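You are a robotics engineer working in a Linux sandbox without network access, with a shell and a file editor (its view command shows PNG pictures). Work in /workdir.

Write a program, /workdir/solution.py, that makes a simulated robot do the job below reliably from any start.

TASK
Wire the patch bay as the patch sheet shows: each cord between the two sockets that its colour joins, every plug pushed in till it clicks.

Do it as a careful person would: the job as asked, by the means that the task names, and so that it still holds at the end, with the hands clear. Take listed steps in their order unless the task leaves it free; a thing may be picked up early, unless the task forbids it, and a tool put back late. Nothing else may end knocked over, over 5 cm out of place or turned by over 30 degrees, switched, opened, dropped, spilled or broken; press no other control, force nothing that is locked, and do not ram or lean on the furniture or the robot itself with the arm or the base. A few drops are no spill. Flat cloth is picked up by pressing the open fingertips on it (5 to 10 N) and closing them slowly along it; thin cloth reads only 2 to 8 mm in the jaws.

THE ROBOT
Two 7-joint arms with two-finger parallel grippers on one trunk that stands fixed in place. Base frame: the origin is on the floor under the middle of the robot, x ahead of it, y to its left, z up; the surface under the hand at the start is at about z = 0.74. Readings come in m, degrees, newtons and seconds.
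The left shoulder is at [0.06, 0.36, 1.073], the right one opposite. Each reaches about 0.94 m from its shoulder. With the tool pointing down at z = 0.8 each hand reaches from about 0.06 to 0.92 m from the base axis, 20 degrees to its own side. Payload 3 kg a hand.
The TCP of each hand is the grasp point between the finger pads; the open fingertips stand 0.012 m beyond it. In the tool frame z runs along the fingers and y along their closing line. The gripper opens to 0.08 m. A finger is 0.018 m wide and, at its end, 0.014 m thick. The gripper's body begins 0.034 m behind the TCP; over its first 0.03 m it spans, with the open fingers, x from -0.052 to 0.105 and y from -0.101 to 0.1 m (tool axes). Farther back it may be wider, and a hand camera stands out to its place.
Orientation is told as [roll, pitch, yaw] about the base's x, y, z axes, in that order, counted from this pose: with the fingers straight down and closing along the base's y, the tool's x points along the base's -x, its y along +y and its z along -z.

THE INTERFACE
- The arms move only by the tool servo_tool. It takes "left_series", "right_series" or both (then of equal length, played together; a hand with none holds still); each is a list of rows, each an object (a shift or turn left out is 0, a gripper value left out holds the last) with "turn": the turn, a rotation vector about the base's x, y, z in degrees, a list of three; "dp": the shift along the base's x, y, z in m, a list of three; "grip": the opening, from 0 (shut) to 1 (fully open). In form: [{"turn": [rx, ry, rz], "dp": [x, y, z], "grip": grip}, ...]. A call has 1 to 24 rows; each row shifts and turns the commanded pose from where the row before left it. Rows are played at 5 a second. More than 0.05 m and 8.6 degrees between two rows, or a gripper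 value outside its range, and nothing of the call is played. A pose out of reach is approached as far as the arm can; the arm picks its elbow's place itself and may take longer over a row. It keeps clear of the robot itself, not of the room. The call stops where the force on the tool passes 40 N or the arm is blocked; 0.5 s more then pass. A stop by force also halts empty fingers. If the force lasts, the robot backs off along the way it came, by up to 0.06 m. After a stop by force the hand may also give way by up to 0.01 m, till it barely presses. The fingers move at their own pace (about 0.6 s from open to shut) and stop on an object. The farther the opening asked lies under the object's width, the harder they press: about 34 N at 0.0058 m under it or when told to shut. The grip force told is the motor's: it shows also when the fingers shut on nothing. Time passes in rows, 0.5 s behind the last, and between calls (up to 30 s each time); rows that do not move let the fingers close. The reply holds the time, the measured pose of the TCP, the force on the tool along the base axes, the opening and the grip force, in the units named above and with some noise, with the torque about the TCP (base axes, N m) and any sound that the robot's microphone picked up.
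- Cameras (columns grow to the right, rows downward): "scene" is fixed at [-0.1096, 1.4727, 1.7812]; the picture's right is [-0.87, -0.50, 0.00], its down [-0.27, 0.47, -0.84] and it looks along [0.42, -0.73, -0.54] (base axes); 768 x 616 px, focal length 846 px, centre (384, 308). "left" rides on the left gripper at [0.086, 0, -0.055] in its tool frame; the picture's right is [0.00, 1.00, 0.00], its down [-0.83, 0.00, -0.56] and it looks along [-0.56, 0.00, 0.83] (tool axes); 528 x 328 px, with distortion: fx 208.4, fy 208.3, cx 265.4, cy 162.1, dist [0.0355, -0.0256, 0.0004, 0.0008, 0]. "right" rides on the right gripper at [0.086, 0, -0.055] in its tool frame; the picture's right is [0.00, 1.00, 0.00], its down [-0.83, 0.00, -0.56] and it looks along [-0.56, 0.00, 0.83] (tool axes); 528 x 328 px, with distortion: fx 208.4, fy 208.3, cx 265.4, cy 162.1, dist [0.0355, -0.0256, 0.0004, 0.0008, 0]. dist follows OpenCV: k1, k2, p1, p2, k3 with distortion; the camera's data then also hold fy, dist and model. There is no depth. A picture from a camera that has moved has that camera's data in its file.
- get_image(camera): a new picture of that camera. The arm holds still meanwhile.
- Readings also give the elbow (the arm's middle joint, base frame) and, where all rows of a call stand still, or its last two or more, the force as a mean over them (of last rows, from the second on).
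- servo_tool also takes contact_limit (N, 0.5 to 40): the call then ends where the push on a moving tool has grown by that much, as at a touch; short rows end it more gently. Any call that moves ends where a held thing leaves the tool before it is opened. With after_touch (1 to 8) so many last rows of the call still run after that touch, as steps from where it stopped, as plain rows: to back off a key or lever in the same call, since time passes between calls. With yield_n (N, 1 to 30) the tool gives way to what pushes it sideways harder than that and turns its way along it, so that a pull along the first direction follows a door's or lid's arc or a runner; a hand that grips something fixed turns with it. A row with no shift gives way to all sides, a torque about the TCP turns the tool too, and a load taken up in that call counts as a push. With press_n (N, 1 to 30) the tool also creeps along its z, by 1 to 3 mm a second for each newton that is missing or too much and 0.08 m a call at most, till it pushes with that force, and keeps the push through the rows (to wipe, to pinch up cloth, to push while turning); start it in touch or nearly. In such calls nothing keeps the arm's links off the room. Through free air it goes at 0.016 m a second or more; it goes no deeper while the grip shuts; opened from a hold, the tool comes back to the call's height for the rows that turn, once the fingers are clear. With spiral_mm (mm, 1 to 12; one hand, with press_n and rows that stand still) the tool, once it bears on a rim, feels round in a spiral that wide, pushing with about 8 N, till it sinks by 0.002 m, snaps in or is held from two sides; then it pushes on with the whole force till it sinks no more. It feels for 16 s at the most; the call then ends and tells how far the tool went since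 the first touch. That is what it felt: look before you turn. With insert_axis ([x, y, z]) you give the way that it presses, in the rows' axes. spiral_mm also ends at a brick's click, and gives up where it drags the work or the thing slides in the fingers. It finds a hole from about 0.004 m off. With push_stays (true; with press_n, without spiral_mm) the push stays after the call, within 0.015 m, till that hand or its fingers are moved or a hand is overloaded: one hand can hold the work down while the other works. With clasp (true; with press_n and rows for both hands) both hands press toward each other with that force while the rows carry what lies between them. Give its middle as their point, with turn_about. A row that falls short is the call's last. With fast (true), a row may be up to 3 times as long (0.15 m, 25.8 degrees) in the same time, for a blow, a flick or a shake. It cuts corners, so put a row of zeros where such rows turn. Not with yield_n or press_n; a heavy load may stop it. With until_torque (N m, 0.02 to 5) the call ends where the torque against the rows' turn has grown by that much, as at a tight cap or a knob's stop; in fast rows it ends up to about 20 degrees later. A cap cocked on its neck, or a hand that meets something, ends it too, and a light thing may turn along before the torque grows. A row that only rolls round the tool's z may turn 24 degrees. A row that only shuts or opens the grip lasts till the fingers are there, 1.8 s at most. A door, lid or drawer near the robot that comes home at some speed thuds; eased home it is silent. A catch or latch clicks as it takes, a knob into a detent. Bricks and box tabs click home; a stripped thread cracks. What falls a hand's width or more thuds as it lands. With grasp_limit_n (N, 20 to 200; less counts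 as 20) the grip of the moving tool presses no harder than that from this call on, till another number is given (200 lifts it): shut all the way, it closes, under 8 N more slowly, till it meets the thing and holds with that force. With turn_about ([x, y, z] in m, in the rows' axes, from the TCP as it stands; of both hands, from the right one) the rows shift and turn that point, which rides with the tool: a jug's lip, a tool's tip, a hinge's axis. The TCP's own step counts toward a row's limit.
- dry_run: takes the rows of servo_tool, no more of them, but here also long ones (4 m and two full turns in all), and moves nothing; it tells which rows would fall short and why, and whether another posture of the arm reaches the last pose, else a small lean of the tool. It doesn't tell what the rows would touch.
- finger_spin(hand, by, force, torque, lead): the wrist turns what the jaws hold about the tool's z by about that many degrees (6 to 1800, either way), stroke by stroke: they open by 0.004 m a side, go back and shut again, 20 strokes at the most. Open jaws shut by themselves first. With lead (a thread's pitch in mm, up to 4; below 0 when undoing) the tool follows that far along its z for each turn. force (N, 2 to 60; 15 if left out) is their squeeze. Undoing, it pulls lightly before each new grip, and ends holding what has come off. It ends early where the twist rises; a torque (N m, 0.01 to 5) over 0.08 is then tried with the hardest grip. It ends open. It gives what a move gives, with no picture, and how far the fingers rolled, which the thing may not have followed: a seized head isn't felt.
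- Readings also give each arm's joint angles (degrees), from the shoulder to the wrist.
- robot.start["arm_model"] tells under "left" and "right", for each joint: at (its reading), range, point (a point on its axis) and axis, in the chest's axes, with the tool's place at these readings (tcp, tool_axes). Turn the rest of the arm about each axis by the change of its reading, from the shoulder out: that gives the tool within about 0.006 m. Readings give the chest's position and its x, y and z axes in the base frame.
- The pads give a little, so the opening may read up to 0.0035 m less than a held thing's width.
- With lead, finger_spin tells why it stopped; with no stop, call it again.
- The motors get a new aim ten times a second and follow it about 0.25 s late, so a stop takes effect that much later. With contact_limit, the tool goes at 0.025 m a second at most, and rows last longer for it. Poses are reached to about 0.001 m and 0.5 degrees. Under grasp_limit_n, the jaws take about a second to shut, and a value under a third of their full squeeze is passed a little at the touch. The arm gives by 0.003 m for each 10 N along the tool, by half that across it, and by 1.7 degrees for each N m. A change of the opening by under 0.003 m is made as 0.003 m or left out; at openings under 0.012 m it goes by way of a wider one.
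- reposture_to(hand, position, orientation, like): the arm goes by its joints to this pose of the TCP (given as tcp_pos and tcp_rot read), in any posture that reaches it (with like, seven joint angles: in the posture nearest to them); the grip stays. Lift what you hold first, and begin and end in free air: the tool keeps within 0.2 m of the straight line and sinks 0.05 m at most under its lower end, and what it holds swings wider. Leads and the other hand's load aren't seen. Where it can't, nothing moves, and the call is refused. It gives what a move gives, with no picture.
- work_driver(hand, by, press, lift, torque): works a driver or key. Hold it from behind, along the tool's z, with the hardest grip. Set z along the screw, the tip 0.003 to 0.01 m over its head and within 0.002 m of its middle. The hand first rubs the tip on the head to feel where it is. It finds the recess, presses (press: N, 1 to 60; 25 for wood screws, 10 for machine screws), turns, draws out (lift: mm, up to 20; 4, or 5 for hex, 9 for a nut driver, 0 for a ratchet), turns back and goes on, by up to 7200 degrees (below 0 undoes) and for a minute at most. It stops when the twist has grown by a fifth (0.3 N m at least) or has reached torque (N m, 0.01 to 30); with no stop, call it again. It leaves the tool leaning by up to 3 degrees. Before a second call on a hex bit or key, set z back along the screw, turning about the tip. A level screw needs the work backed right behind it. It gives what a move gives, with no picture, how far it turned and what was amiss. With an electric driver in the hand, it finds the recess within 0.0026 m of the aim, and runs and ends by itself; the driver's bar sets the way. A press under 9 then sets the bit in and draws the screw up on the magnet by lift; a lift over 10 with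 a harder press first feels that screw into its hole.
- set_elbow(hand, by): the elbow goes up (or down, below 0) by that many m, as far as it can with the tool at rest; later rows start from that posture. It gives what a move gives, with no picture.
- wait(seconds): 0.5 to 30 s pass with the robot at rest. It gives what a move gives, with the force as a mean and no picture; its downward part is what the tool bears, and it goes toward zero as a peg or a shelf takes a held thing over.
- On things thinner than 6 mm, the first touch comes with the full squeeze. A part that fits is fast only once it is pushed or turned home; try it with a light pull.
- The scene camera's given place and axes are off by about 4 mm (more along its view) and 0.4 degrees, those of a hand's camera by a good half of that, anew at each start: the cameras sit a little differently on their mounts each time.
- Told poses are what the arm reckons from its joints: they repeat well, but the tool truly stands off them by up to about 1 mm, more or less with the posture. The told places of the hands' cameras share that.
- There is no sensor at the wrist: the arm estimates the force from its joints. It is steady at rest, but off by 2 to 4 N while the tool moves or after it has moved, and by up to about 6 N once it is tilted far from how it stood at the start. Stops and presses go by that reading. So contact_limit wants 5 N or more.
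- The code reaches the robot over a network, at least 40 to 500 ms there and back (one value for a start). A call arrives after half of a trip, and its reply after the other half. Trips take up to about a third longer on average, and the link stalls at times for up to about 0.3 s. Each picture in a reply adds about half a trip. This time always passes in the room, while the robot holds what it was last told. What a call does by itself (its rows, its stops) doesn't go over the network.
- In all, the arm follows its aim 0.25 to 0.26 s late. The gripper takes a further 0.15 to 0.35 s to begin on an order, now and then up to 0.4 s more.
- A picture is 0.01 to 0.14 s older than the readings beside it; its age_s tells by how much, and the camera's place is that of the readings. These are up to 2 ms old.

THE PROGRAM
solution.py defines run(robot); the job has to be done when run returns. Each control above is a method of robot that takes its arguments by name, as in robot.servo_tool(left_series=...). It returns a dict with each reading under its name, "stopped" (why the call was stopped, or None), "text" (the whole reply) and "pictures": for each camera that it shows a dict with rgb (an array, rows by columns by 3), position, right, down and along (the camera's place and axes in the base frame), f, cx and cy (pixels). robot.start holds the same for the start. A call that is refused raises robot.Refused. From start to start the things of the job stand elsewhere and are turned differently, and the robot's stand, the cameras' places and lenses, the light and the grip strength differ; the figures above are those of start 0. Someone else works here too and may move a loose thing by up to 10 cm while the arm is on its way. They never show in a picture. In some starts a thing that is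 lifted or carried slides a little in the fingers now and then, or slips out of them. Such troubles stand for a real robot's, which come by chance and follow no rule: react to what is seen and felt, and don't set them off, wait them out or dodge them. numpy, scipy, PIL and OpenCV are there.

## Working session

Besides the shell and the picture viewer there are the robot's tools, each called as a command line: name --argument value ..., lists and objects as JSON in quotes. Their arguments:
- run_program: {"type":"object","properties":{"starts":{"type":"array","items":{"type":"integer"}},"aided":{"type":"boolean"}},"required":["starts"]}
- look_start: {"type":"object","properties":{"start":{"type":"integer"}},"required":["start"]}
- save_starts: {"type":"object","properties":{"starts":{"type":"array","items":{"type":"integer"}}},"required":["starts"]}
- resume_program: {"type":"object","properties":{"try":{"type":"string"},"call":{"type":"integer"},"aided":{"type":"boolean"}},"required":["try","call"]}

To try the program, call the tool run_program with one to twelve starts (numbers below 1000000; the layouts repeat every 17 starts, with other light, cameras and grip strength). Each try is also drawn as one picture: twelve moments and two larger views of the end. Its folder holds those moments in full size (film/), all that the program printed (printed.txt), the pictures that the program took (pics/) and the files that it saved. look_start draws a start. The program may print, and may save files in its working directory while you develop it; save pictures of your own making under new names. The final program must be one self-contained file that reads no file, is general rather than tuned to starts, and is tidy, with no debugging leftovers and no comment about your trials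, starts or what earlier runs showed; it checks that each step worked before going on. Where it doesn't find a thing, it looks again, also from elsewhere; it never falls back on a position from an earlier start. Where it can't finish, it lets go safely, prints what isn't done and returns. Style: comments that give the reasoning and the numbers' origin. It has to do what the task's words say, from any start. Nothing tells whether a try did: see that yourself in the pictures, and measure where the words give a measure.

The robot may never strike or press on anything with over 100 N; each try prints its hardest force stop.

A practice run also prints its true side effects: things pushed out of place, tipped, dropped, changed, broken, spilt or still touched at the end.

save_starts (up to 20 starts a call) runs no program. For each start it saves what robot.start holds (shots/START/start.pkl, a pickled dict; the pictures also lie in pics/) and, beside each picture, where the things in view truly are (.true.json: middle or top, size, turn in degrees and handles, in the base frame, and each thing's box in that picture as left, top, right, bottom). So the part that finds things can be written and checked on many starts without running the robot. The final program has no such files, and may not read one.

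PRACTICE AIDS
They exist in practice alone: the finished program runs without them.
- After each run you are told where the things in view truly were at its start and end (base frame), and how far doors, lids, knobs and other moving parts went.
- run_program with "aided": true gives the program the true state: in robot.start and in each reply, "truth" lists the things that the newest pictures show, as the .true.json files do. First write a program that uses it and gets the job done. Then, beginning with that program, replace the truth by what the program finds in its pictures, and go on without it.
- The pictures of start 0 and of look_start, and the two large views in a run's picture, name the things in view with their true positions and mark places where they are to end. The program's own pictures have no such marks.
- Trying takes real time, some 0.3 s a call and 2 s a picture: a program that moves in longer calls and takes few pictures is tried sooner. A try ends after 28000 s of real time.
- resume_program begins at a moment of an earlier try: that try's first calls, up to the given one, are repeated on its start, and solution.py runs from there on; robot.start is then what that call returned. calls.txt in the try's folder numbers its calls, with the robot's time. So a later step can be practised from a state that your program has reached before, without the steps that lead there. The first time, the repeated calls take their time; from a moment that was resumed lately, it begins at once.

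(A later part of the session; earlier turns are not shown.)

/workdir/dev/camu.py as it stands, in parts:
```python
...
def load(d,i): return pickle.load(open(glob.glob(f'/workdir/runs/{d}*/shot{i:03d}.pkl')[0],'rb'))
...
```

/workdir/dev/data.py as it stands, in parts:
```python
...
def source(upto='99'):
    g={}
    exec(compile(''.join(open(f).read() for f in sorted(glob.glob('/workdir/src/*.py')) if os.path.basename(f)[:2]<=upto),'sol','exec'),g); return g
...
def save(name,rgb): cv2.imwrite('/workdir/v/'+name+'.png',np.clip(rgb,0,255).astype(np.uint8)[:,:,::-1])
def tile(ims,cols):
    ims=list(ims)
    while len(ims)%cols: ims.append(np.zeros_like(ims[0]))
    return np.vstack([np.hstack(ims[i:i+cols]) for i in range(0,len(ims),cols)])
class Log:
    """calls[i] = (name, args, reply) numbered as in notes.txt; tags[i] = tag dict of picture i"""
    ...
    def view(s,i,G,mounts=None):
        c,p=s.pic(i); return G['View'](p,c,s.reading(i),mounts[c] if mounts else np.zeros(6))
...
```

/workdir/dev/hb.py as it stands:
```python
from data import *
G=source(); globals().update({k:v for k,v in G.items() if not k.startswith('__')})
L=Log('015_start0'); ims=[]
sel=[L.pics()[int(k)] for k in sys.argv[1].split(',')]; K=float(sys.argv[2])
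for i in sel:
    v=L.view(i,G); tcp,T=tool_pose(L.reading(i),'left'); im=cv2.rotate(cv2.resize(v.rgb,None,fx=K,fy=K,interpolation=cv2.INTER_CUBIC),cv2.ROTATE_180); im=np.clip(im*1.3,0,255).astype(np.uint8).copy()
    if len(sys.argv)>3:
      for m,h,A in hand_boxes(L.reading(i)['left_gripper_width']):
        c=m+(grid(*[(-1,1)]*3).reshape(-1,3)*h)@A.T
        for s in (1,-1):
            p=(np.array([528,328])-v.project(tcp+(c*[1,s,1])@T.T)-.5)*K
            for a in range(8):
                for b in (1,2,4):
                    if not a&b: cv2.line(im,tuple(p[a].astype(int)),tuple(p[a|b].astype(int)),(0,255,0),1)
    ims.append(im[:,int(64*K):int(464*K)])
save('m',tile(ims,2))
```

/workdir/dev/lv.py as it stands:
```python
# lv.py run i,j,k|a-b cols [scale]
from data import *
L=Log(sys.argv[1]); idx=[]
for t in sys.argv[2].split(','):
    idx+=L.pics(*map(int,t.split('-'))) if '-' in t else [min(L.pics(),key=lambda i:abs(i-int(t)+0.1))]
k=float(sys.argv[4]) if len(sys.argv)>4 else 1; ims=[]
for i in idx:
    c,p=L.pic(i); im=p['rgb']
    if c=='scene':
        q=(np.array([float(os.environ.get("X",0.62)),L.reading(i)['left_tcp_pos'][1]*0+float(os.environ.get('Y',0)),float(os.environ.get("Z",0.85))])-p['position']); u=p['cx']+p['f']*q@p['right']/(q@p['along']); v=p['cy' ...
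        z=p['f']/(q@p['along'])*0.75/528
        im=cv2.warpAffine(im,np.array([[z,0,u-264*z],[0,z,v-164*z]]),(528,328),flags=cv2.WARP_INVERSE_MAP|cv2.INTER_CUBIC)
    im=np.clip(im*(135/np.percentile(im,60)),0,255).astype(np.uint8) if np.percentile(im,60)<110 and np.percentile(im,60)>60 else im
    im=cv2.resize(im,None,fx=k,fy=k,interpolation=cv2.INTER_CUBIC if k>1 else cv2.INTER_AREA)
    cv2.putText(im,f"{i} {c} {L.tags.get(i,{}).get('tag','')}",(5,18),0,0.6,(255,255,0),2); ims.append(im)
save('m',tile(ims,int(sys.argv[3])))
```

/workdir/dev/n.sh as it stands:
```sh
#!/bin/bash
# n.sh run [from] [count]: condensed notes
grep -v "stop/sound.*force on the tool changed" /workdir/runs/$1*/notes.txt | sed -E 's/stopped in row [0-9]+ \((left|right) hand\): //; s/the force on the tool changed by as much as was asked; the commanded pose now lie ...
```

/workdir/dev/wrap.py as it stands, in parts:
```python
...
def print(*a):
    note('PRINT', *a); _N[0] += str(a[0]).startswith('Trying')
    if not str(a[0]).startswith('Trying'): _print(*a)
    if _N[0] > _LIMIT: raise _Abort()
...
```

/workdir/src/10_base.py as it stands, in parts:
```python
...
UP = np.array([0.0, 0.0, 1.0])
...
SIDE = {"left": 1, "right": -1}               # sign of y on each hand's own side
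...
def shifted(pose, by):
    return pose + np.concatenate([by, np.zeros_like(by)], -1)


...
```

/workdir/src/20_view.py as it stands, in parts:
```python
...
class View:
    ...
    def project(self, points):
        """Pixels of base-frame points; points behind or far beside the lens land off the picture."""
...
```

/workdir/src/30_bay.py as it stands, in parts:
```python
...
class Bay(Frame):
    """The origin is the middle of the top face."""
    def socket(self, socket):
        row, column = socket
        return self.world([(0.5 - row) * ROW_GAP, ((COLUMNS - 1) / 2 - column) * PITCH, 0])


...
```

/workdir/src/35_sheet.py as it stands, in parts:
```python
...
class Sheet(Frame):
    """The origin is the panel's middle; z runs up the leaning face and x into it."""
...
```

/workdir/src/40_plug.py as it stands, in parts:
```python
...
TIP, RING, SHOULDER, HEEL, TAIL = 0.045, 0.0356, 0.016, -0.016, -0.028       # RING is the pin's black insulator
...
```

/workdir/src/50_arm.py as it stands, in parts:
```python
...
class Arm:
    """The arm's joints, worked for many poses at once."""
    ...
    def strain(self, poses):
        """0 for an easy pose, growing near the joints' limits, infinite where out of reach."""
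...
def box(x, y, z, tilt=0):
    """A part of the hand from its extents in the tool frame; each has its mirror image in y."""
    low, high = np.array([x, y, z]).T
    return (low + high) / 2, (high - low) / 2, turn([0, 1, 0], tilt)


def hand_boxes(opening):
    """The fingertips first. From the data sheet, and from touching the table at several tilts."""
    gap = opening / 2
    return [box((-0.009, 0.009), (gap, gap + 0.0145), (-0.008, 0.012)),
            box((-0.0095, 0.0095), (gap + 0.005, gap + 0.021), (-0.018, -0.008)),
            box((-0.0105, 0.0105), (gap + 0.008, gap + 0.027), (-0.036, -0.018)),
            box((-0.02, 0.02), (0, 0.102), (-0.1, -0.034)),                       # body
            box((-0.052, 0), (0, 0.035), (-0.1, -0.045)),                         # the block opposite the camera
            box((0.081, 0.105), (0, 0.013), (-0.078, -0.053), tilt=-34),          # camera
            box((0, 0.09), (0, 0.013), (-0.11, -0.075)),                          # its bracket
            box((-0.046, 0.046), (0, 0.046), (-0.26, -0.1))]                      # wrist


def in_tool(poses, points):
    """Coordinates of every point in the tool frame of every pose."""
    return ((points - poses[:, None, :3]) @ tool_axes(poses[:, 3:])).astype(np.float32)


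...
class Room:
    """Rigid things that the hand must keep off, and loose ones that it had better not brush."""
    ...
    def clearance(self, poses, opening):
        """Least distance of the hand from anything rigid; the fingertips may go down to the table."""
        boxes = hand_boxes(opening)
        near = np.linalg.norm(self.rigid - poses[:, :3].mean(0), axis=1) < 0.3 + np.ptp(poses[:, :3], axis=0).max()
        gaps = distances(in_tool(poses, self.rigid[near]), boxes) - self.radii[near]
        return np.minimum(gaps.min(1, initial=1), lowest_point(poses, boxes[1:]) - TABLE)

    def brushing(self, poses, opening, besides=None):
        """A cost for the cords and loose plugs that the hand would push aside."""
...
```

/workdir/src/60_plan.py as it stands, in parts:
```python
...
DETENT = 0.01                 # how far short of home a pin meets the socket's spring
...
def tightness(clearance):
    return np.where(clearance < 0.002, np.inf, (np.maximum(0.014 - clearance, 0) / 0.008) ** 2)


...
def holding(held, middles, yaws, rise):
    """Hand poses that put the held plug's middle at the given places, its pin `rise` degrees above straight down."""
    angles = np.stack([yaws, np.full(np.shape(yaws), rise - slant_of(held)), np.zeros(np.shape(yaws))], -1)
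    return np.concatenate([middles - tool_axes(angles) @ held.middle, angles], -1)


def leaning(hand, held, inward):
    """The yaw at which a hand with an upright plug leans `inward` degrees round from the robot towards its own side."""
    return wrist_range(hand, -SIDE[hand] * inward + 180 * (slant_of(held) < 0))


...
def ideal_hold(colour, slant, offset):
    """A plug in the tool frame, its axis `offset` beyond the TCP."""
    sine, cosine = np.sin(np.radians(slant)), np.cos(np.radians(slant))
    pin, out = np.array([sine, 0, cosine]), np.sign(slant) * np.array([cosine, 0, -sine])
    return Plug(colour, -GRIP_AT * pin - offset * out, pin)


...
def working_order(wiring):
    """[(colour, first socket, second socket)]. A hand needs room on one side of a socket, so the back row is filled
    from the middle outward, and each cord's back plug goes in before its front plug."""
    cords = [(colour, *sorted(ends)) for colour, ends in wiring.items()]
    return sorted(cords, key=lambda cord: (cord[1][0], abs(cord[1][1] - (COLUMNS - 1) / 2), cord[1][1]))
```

View /workdir/v/m.png

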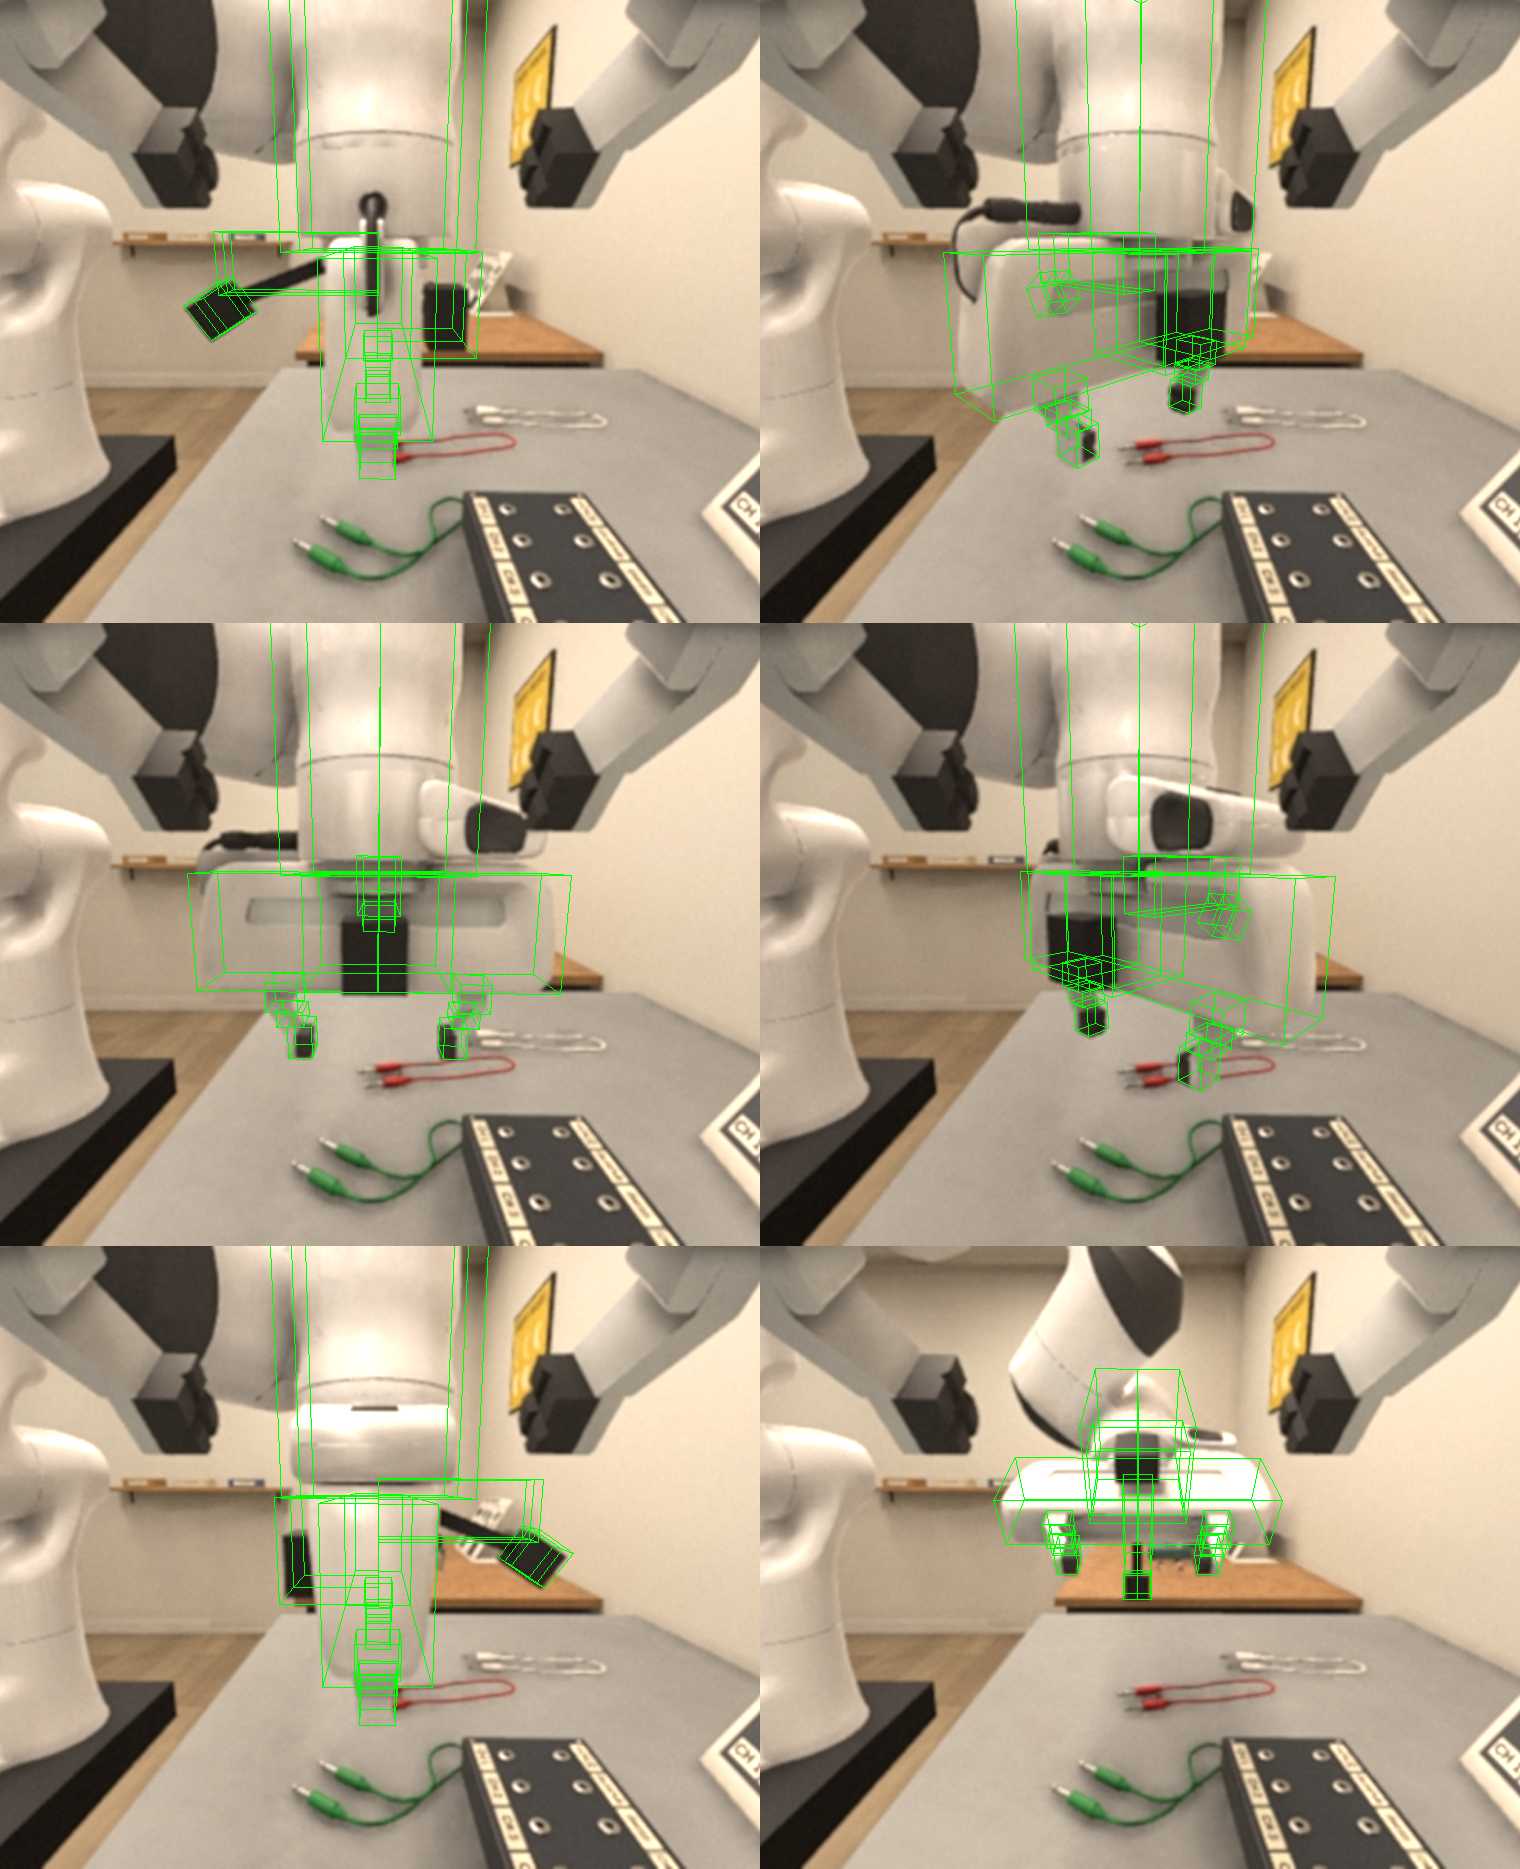

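```bash
cd /workdir && python - <<'E'
import re
p='src/50_arm.py'; s=open(p).read()
a=s.index('            box((-0.02, 0.02), (0, 0.102)'); b=s.index('def in_tool')
s=s[:a]+'''            box((-0.02, 0.02), (0, 0.102), (-0.1, -0.034)),                       # body
            box((-0.029, 0.029), (0, 0.05), (-0.11, -0.065)),                     # where it thickens to its mount
            box((-0.052, 0), (0, 0.018), (-0.08, -0.043)),                        # the block opposite the camera
            box((0.081, 0.105), (0, 0.013), (-0.078, -0.053), tilt=-34),          # camera
            box((0.02, 0.09), (0, 0.007), (-0.089, -0.079), tilt=-20),            # its bracket
            box((-0.04, 0.04), (0, 0.092), (-0.155, -0.108)),                     # guide handle and cable
            box((-0.046, 0.046), (0, 0.046), (-0.26, -0.1))]                      # wrist


'''+s[b:]
open(p,'w').write(s)
E
python dev/hb.py 1,3,5,11 1.5 b
cat > dev/o9.py <<'E'
from data import *
G=source('60'); globals().update({k:v for k,v in G.items() if not k.startswith('__')})
lay,wiring=pickle.load(open('dev/lay.pkl','rb'))
order=working_order(wiring); order[:2]=order[1::-1]
for SL in map(float,sys.argv[1].split(',')):
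  print('slant',SL)
  for s in map(int,sys.argv[2:]):
    o,y,so,sy=lay[s]; bay=Bay(*o,y); sheet=Sheet(*so,sy,30); st=pickle.load(open(f'shots/{s}/start.pkl','rb'))
    arms={h:Arm(st,h) for h in SIDE}; seated={}; out=[]
    for c,a,b in order:
        hs=['left','right'][::1 if a[1]<4 else -1]
        for h,k,inw in zip(hs,(a,b),(90,0)):
            held=ideal_hold(c,SL,.005); T=inw+np.arange(-45,61,7.5); room=Room(bay,sheet,seated)
            P=holding(held,bay.socket(k)+(SHOULDER+DETENT)*UP,leaning(h,held,T),0); A=shifted(P,.05*UP)
            cl=np.minimum(room.clearance(P,.021),room.clearance(A,.021)); sn=np.maximum(arms[h].strain(P),arms[h].strain(A)); br=room.brushing(P,.021); seated[k]=c
            cost=tightness(cl)+sn+br+((T-inw)/60)**2; i=cost.argmin()
            out.append(f"{h[0].upper()}{'bf'[k[0]]}{k[1]+1}"+(f"@{T[i]:3.0f} {1e3*cl[i]:2.0f}/{sn[i]:.0f}/{br[i]:.0f}" if np.isfinite(cost[i]) else ' ----------'))
    print(f'{s:2d}',o[:2].round(2),'|'.join(out))
E
python dev/o9.py -45,-52,-60,-68 0 2 3 8 11 13
```

```text
slant -45.0
 0 [0.66 0.1 ] Rb5@ 98 22/0/0|Lf2@-38 22/1/0|Lb4@142 12/0/0|Rf6@-22 22/1/0|Rb6@ 98 20/0/0|Lf8@-22 22/1/0|Lb2@105 22/0/0|Rf1@ -8  8/0/0|Lb1@ 98 20/0/0|Rf3@ 15 10/1/0|Rb8@105 22/0/0|Lf5@  8  8/2/0
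 2 [0.61 0.05] Rb5@105 22/0/0|Lf2@-38 22/1/0|Lb4@142 12/0/0|Rf6@-30 22/1/0|Rb6@105 22/0/0|Lf8@-22 22/1/0|Lb2@105 22/0/0|Rf1@-38 12/0/0|Lb1@105 22/0/0|Rf3@  8  8/1/0|Rb8@105 22/0/0|Lf5@  8  8/1/0
 3 [ 0.71 -0.05] Rb5@ 98 22/0/0|Lf2@-22 22/1/0|Lb4@ 98 18/0/2|Rf6@-30 22/1/0|Rb6@ 98 20/0/0|Lf8@ -8 22/0/0|Lb2@ 98 20/0/0|Rf1@-38 12/0/0|Lb1@ 98 20/0/0|Rf3@  8  8/1/0|Rb8@ 98 20/0/0|Lf5@  8  8/1/0
 8 [ 0.66 -0.1 ] Rb5@105 22/0/0|Lf2@-22 22/1/0|Lb4@ 98 18/0/2|Rf6@-30 22/1/0|Rb6@105 22/0/0|Lf8@ -8 22/0/0|Lb2@105 22/0/0|Rf1@-38 12/0/0|Lb1@105 22/0/0|Rf3@  8  8/1/0|Rb8@ 98 20/0/0|Lf5@  8  8/1/0
11 [ 0.61 -0.05] Rb5@105 22/0/0|Lf2@-30 22/1/0|Lb4@142 12/0/0|Rf6@-30 22/1/0|Rb6@105 22/0/0|Lf8@-15 22/1/0|Lb2@105 22/0/0|Rf1@-38 12/0/0|Lb1@105 22/0/0|Rf3@  8  8/1/0|Rb8@105 19/0/0|Lf5@  8  8/1/0
13 [0.61 0.15] Rb5@ 98 22/0/0|Lf2@-38 22/1/0|Lb4@ 98 18/0/2|Rf6@-22 22/1/0|Rb6@105 22/0/0|Lf8@-22 22/1/0|Lb2@ 82 13/0/0|Rf1@  0  6/1/0|Lb1@ 82  6/0/0|Rf3@ 15 10/1/0|Rb8@105 22/0/0|Lf5@  0  6/2/0
slant -52.0
 0 [0.66 0.1 ] Rb5@105 23/0/0|Lf2@-38 23/1/0|Lb4@135  9/0/0|Rf6@-22 23/1/0|Rb6@105 22/0/0|Lf8@-22 23/1/0|Lb2@105 22/0/0|Rf1@ -8  9/1/0|Lb1@105 22/0/0|Rf3@  8  9/1/0|Rb8@105 22/0/0|Lf5@  8  9/2/0
 2 [0.61 0.05] Rb5@105 23/0/0|Lf2@-38 23/1/0|Lb4@142 12/0/0|Rf6@-30 23/1/0|Rb6@105 22/0/0|Lf8@-22 23/1/0|Lb2@105 22/0/0|Rf1@-38 12/0/0|Lb1@105 22/0/0|Rf3@  8  9/1/0|Rb8@105 22/0/0|Lf5@  8  9/2/0
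 3 [ 0.71 -0.05] Rb5@105 23/0/0|Lf2@-30 23/1/0|Lb4@ 98 12/0/1|Rf6@-30 23/1/0|Rb6@105 22/0/0|Lf8@ -8 23/1/0|Lb2@105 22/0/0|Rf1@-38 12/0/0|Lb1@105 22/0/0|Rf3@  8  9/1/0|Rb8@105 22/0/0|Lf5@  8  9/1/0
 8 [ 0.66 -0.1 ] Rb5@105 23/0/0|Lf2@-30 23/1/0|Lb4@ 98 12/0/1|Rf6@-38 20/1/0|Rb6@105 22/0/0|Lf8@ -8 23/1/0|Lb2@105 22/0/0|Rf1@-38 12/1/0|Lb1@105 22/0/0|Rf3@  8  9/2/0|Rb8@105 22/0/0|Lf5@  8  9/1/0
11 [ 0.61 -0.05] Rb5@105 23/0/0|Lf2@-30 23/1/0|Lb4@135  9/0/0|Rf6@-38 20/1/0|Rb6@105 22/0/0|Lf8@-22 23/1/0|Lb2@105 22/0/0|Rf1@-38 12/0/0|Lb1@105 22/0/0|Rf3@  8  9/2/0|Rb8@105 16/0/0|Lf5@  8  9/1/0
13 [0.61 0.15] Rb5@105 23/0/0|Lf2@-45 22/1/0|Lb4@ 98 12/0/1|Rf6@-22 23/1/0|Rb6@105 22/0/0|Lf8@-30 23/1/0|Lb2@ 82 10/0/0|Rf1@ -8  9/1/0|Lb1@ 82  6/0/0|Rf3@  8  9/1/0|Rb8@105 22/0/0|Lf5@  0  6/2/0
slant -60.0
 0 [0.66 0.1 ] Rb5@105 13/0/0|Lf2@-38 15/1/0|Lb4@135  9/1/0|Rf6@-30 18/1/0|Rb6@105 14/0/0|Lf8@-30 23/1/0|Lb2@105 14/0/0|Rf1@ -8 11/1/0|Lb1@105 23/0/0|Rf3@  8 10/1/0|Rb8@105 23/0/0|Lf5@  0  7/2/0
 2 [0.61 0.05] Rb5@105 13/0/0|Lf2@-38 15/1/0|Lb4@135  4/0/0|Rf6@-30 18/1/0|Rb6@105 14/0/0|Lf8@-30 23/1/0|Lb2@105 14/0/0|Rf1@-30 10/1/0|Lb1@105 23/0/0|Rf3@  8 11/1/0|Rb8@105 22/0/0|Lf5@  8 10/2/0
 3 [ 0.71 -0.05] Rb5@105 13/0/0|Lf2@-30 18/1/0|Lb4@ 98  3/0/1|Rf6@-38 15/1/0|Rb6@105 14/0/0|Lf8@ -8 23/1/0|Lb2@105 14/0/0|Rf1@-38 12/0/0|Lb1@105 23/0/0|Rf3@  8 11/2/0|Rb8@105 22/0/0|Lf5@  8 10/1/0
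 8 [ 0.66 -0.1 ] Rb5@105 13/0/0|Lf2@-30 18/1/0|Lb4@ 98  3/0/1|Rf6@-38 15/1/0|Rb6@105 14/0/0|Lf8@ -8 23/1/0|Lb2@105 14/0/0|Rf1@-38 12/1/0|Lb1@105 23/0/0|Rf3@  8 10/2/0|Rb8@105 23/0/0|Lf5@  8 10/1/0
11 [ 0.61 -0.05] Rb5@105 13/0/0|Lf2@-30 18/1/0|Lb4@ 98  3/0/1|Rf6@-38 15/1/0|Rb6@105 14/0/0|Lf8@-22 23/1/0|Lb2@105 14/0/0|Rf1@-38 12/1/0|Lb1@105 23/0/0|Rf3@  8 11/2/0|Rb8@ 98 14/0/0|Lf5@  8 10/2/0
13 [0.61 0.15] Rb5@105 13/0/0|Lf2@-45 14/1/0|Lb4@ 98  3/0/1|Rf6@-30 18/1/0|Rb6@105 14/0/0|Lf8@-30 23/1/0|Lb2@ 82  6/1/0|Rf1@ -8 10/1/0|Lb1@ 82  5/0/0|Rf3@  8 11/1/0|Rb8@105 22/0/0|Lf5@  0  7/2/0
slant -68.0
 0 [0.66 0.1 ] Rb5@105  5/0/0|Lf2@-30 11/1/0|Lb4@135  5/4/0|Rf6@-22 15/1/0|Rb6@ 90  6/1/0|Lf8@-30 15/1/0|Lb2@ 90  6/0/0|Rf1@ -8 11/1/0|Lb1@105 23/0/0|Rf3@  8 11/1/0|Rb8@105 17/0/0|Lf5@  0  8/2/0
 2 [0.61 0.05] Rb5@105  5/0/0|Lf2@-22 15/1/0|Lb4 ----------|Rf6@-22 16/1/0|Rb6@ 90  6/1/0|Lf8@-30 15/1/0|Lb2@ 98  5/0/0|Rf1@-30 11/1/0|Lb1@105 23/0/0|Rf3@  8 11/2/0|Rb8@105 18/0/0|Lf5@  8 11/2/0
 3 [ 0.71 -0.05] Rb5@105  5/0/0|Lf2@-22 15/1/0|Lb4 ----------|Rf6@-22 15/1/0|Rb6@ 90  6/0/0|Lf8@ -8 24/1/0|Lb2@ 90  6/0/0|Rf1@-38 12/1/0|Lb1@105 23/0/0|Rf3@  8 11/2/0|Rb8@105 23/0/0|Lf5@  8 11/2/0
 8 [ 0.66 -0.1 ] Rb5@105  5/0/0|Lf2@-22 15/1/0|Lb4 ----------|Rf6@-22 15/1/0|Rb6@ 90  6/1/0|Lf8@ -8 24/1/0|Lb2@ 98  5/0/0|Rf1@-38 12/1/0|Lb1@105 23/0/0|Rf3@  0  8/2/0|Rb8@105 23/0/0|Lf5@  8 11/2/0
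11 [ 0.61 -0.05] Rb5@105  5/0/0|Lf2@-22 15/1/0|Lb4 ----------|Rf6@-22 16/1/0|Rb6@ 90  6/1/0|Lf8@-22 17/1/0|Lb2@ 98  5/1/0|Rf1@-38 12/1/0|Lb1@105 23/0/0|Rf3@  8 11/2/0|Rb8@ 90 14/1/0|Lf5@  8 11/2/0
13 [0.61 0.15] Rb5@105  5/0/0|Lf2@-30 11/1/0|Lb4 ----------|Rf6@-22 16/1/0|Rb6@ 90  6/1/0|Lf8@-30 15/1/0|Lb2@ 82  3/1/0|Rf1@  0  8/1/0|Lb1@ 82  4/1/0|Rf3@  8 11/1/0|Rb8@112 19/0/0|Lf5@  0  8/2/0
```

View /workdir/v/m.png

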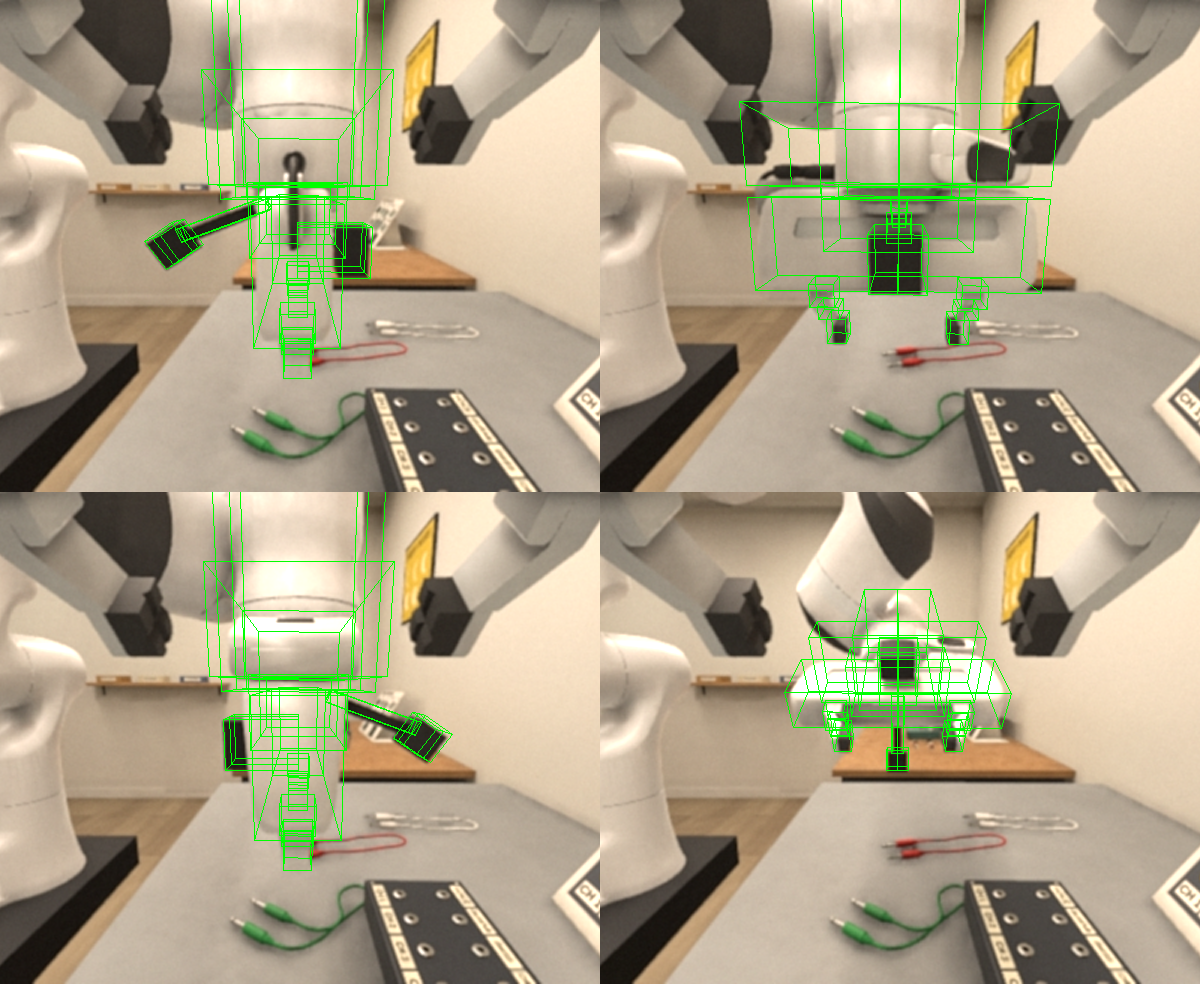

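```bash
cd /workdir && bash dev/n.sh 014_start0 166 40; X=0.62 Y=0 Z=0.85 python dev/lv.py 014_start11 52,71,70,145,155,154 3; cp v/m.png v/m1.png
```

```text
#166 t320 peck 0 .030 (2.4, .6, 1.7)
#169 t325 peck .004 .017 (-.1, -.4, -2.6)
#170 t331 press 9 SANK [-.003 0 -.005 1.0000 1.5 .600] None
#171 t342 press 22 SANK [.001 0 -.012 1.2 2.2 0] snap
#180 t358 pick white (([.697 .574 .747], 179, .775), ([.696 .531 .747], 179, .75)) left -.843 70 .028 6
#182 t361 close left .831 [.000 0 0] .748
#186 t365 grip .013 [1.1 .761 1.1]
#186 t365   true grasped [2.9 .200 0] 90 90
#193 t385   is [-.008 -.002 -.023] 3
#195 t388   is [-.007 -.002 -.023] 3
#195 t388 hanging ()
#195 t388 PRINT Trying again: the hanging white plug was not seen.
#205 t409   is [-.006 0 -.023] 3
#207 t412   is [-.006 0 -.023] 3
#207 t412 hanging ()
#207 t412 PRINT Trying again: the hanging white plug was not seen.
#217 t433   is [-.006 0 -.024] 3
#219 t436   is [-.005 0 -.024] 3
#219 t436 hanging ()
#219 t436 PRINT Trying again: the hanging white plug was not seen.
#229 t457   is [.015 -.012 -.024] 2
#231 t459   is [-.010 .023 -.026] 7
#231 t459 hanging ()
#231 t459 PRINT Trying again: the hanging white plug was not seen.
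#241 t480   is [-.005 .001 -.025] 3
#243 t483   is [-.005 .001 -.025] 3
#243 t483 hanging ()
#243 t483 PRINT Trying again: the hanging white plug was not seen.
#243 t483 real 1019 s
```

View /workdir/v/m1.png

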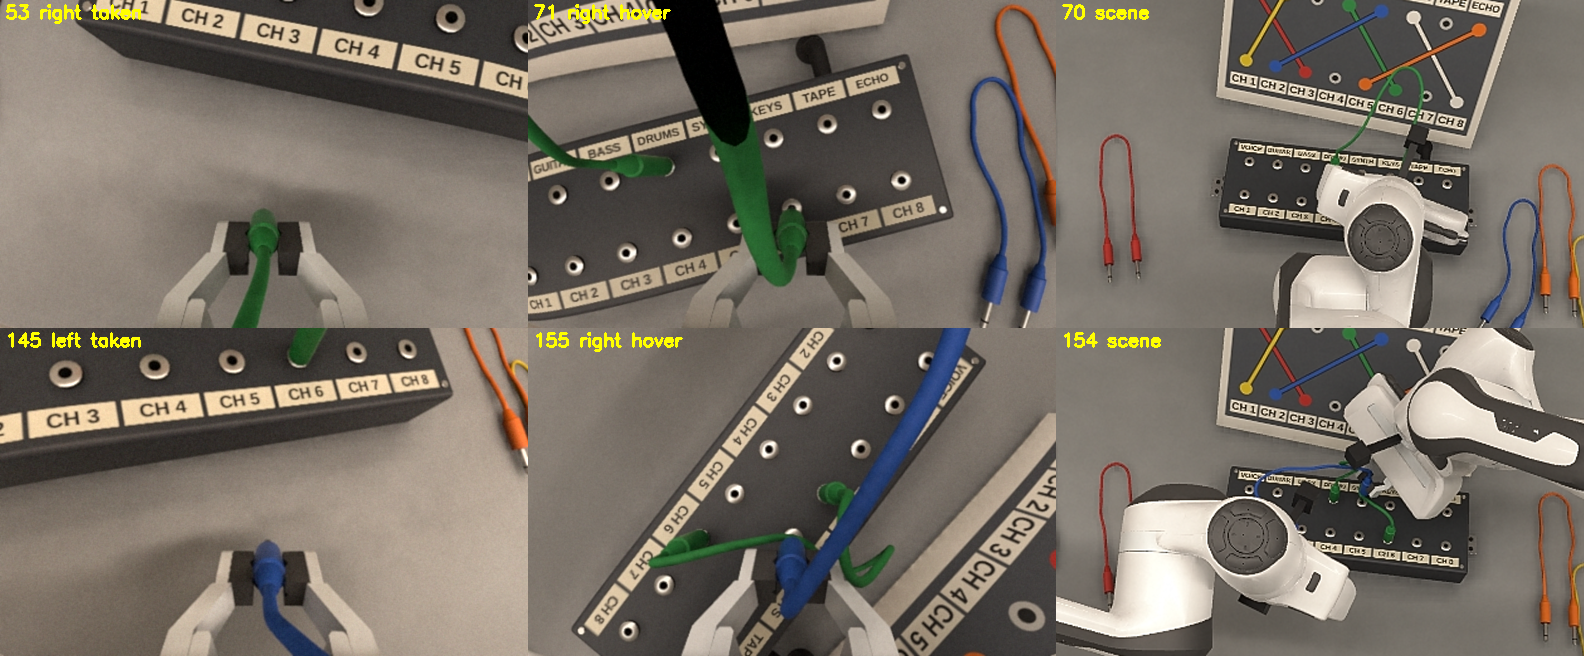

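```bash
cd /workdir && ls runs/014_start0/film | head -20; python - <<'E'
import cv2
im=cv2.imread('/workdir/runs/014_start0/film.png'); print(im.shape)
E
X=0.64 Y=0.1 Z=0.85 python dev/lv.py 014_start0 59,71,114,146,164,193 3; cp v/m.png v/m1.png;  X=0.62 Y=0 Z=0.85 python dev/lv.py 014_start11 60,70,110,122,146,154 3; cp v/m.png v/m2.png; python - <<'E'
import cv2,numpy as np
cv2.imwrite('/workdir/v/m.png',np.vstack([cv2.imread('/workdir/v/m1.png'),cv2.imread('/workdir/v/m2.png')]))
E
```

```text
00_0s.png
01_25s.png
02_53s.png
03_87s.png
04_100s.png
05_137s.png
06_177s.png
07_219s.png
08_263s.png
09_318s.png
10_405s.png
11_483s.png
(1000, 1280, 3)
```

View /workdir/v/m.png

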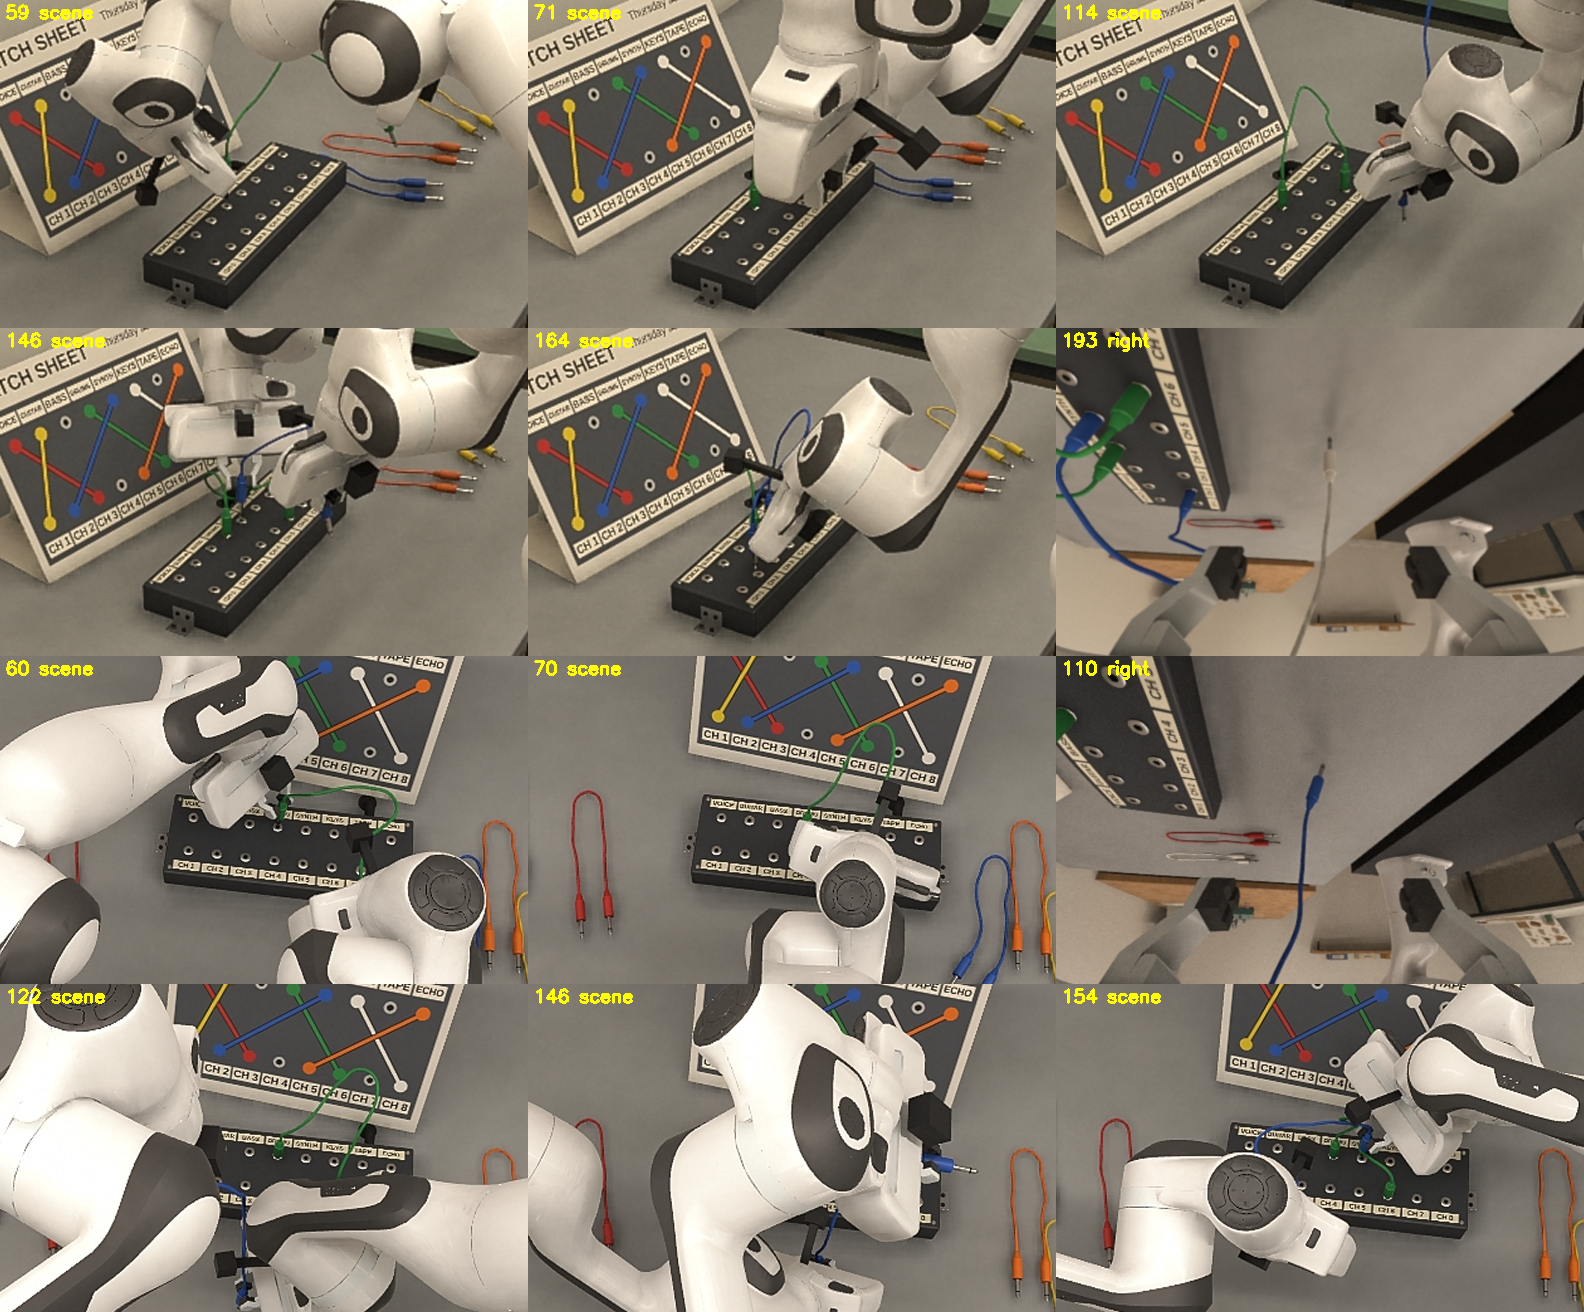

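```bash
cd /workdir && cat > dev/w1.py <<'E'
from data import *
G=source(); globals().update({k:v for k,v in G.items() if not k.startswith('__')})
L=Log('014_start0'); ims=[]
for i in (193,195,229,231):
    v=L.view(i,G); c=v.project(np.array([.455,.082,.80])).astype(int); crop=v.rgb[c[1]-55:c[1]+75,c[0]-45:c[0]+45]
    ims.append(cv2.resize(crop,None,fx=4,fy=4,interpolation=cv2.INTER_CUBIC))
    print(v.rgb[c[1]-8,c[0]-12:c[0]+13:2].astype(int).T)
save('m',tile(ims,4))
E
python dev/w1.py; sed -n 1,25p src/30_bay.py; grep -n "def balanced" -A28 src/35_sheet.py src/30_bay.py | cut -d- -f3- | head -50
```

```text
[[137 136 136 139 141 124 127 139 146 150 154 152 151]
 [126 125 126 128 129 112 110 122 129 133 139 140 140]
 [113 112 112 115 115  96  93 104 110 113 121 123 126]]
[[125 125 124 124 127 130 133 132 132 135 126 123 123]
 [115 115 113 113 114 118 120 119 118 123 116 113 115]
 [104 104 102 100  99 101 103 103 102 107 103 102 103]]
[[157 179 155 134 136 134 136 136 136 138 139 139 142]
 [143 164 143 124 125 124 126 126 126 128 128 128 131]
 [122 145 127 111 112 111 113 114 113 114 115 115 118]]
[[136 133 133 132 130 128 129 128 129 128 131 134 136]
 [126 123 124 122 119 119 120 120 119 117 118 121 124]
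 [113 111 111 110 108 107 108 107 106 102 104 105 107]]


# ---------------------------------------------------------------------------
# The patch bay, and the cameras' mounts
# ---------------------------------------------------------------------------

BACK, FRONT = 0, 1            # rows; a socket is (row, column), column 0 at the robot's left
COLUMNS = 8
PITCH, ROW_GAP = 0.043, 0.056                 # socket spacing, measured in pictures like all sizes here
BAY_HALF = np.array([0.066, 0.185])           # half depth and half length of the case
BAY_TOP = TABLE + 0.048
LABEL_BAND = (0.044, 0.060)                   # distance of the cream label strips from the middle line
SOCKETS = list(itertools.product((BACK, FRONT), range(COLUMNS)))


class Frame:
    """A level frame: x points away from the robot, y to its left."""

    def __init__(self, x, y, z, yaw):
        self.origin, self.yaw, self.axes = np.array([x, y, z]), yaw, turn(UP, yaw)

    def world(self, local):
        return self.origin + np.asarray(local, float) @ self.axes.T

    def local(self, points):
src/35_sheet.py:13:def balanced(view):
    """The picture divided by the table's grey: table, wall and case are all near neutral."""
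    seen = view.rgb[view.free > 0][::7]
    return view.rgb / np.median(seen[seen.mean(1) > 0.5 * np.percentile(seen.mean(1), 80)], 0)


def colour_shares(rgb):
    """{colour: how much of each pixel it covers, 0 to 1} for a balanced picture; "grey" is the lack of any hue."""
    hue = cv2.cvtColor(cv2.GaussianBlur(rgb, (0, 0), 0.7), cv2.COLOR_RGB2HSV)[..., 0]
    value = rgb.max(2)
    saturation = (value - rgb.min(2)) / np.maximum(value, 0.2 + 0.5 * value)     # damps the grain in the dark
    shares = {"grey": np.clip(3 - saturation / 0.08, 0, 1)}
    for colour, (middle, width, full) in HUES.items():
        off = np.abs((hue - middle + 180) % 360 - 180)
        shares[colour] = np.clip(3.5 - 3 * off / width, 0, 1) * np.clip((saturation / full - 0.2) / 0.6, 0, 1)
    return shares


PANEL_HALF = (0.195, 0.112)                   # the sheet's dark panel: half width, half height
DOT_PITCH, DOT_GAP = 0.048, 0.12              # the dots on it that stand for the sockets
SHEET_HALF_WIDTH, SHEET_SPAN = 0.21, (-0.14, 0.17)    # the whole sheet, from the panel's middle
SHEET_HEIGHT, SHEET_LEAN = TABLE + 0.122, 30


class Sheet(Frame):
    """The origin is the panel's middle; z runs up the leaning face and x into it."""

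    def __init__(self, x, y, z, yaw, lean):
        super().__init__(x, y, z, yaw)
```

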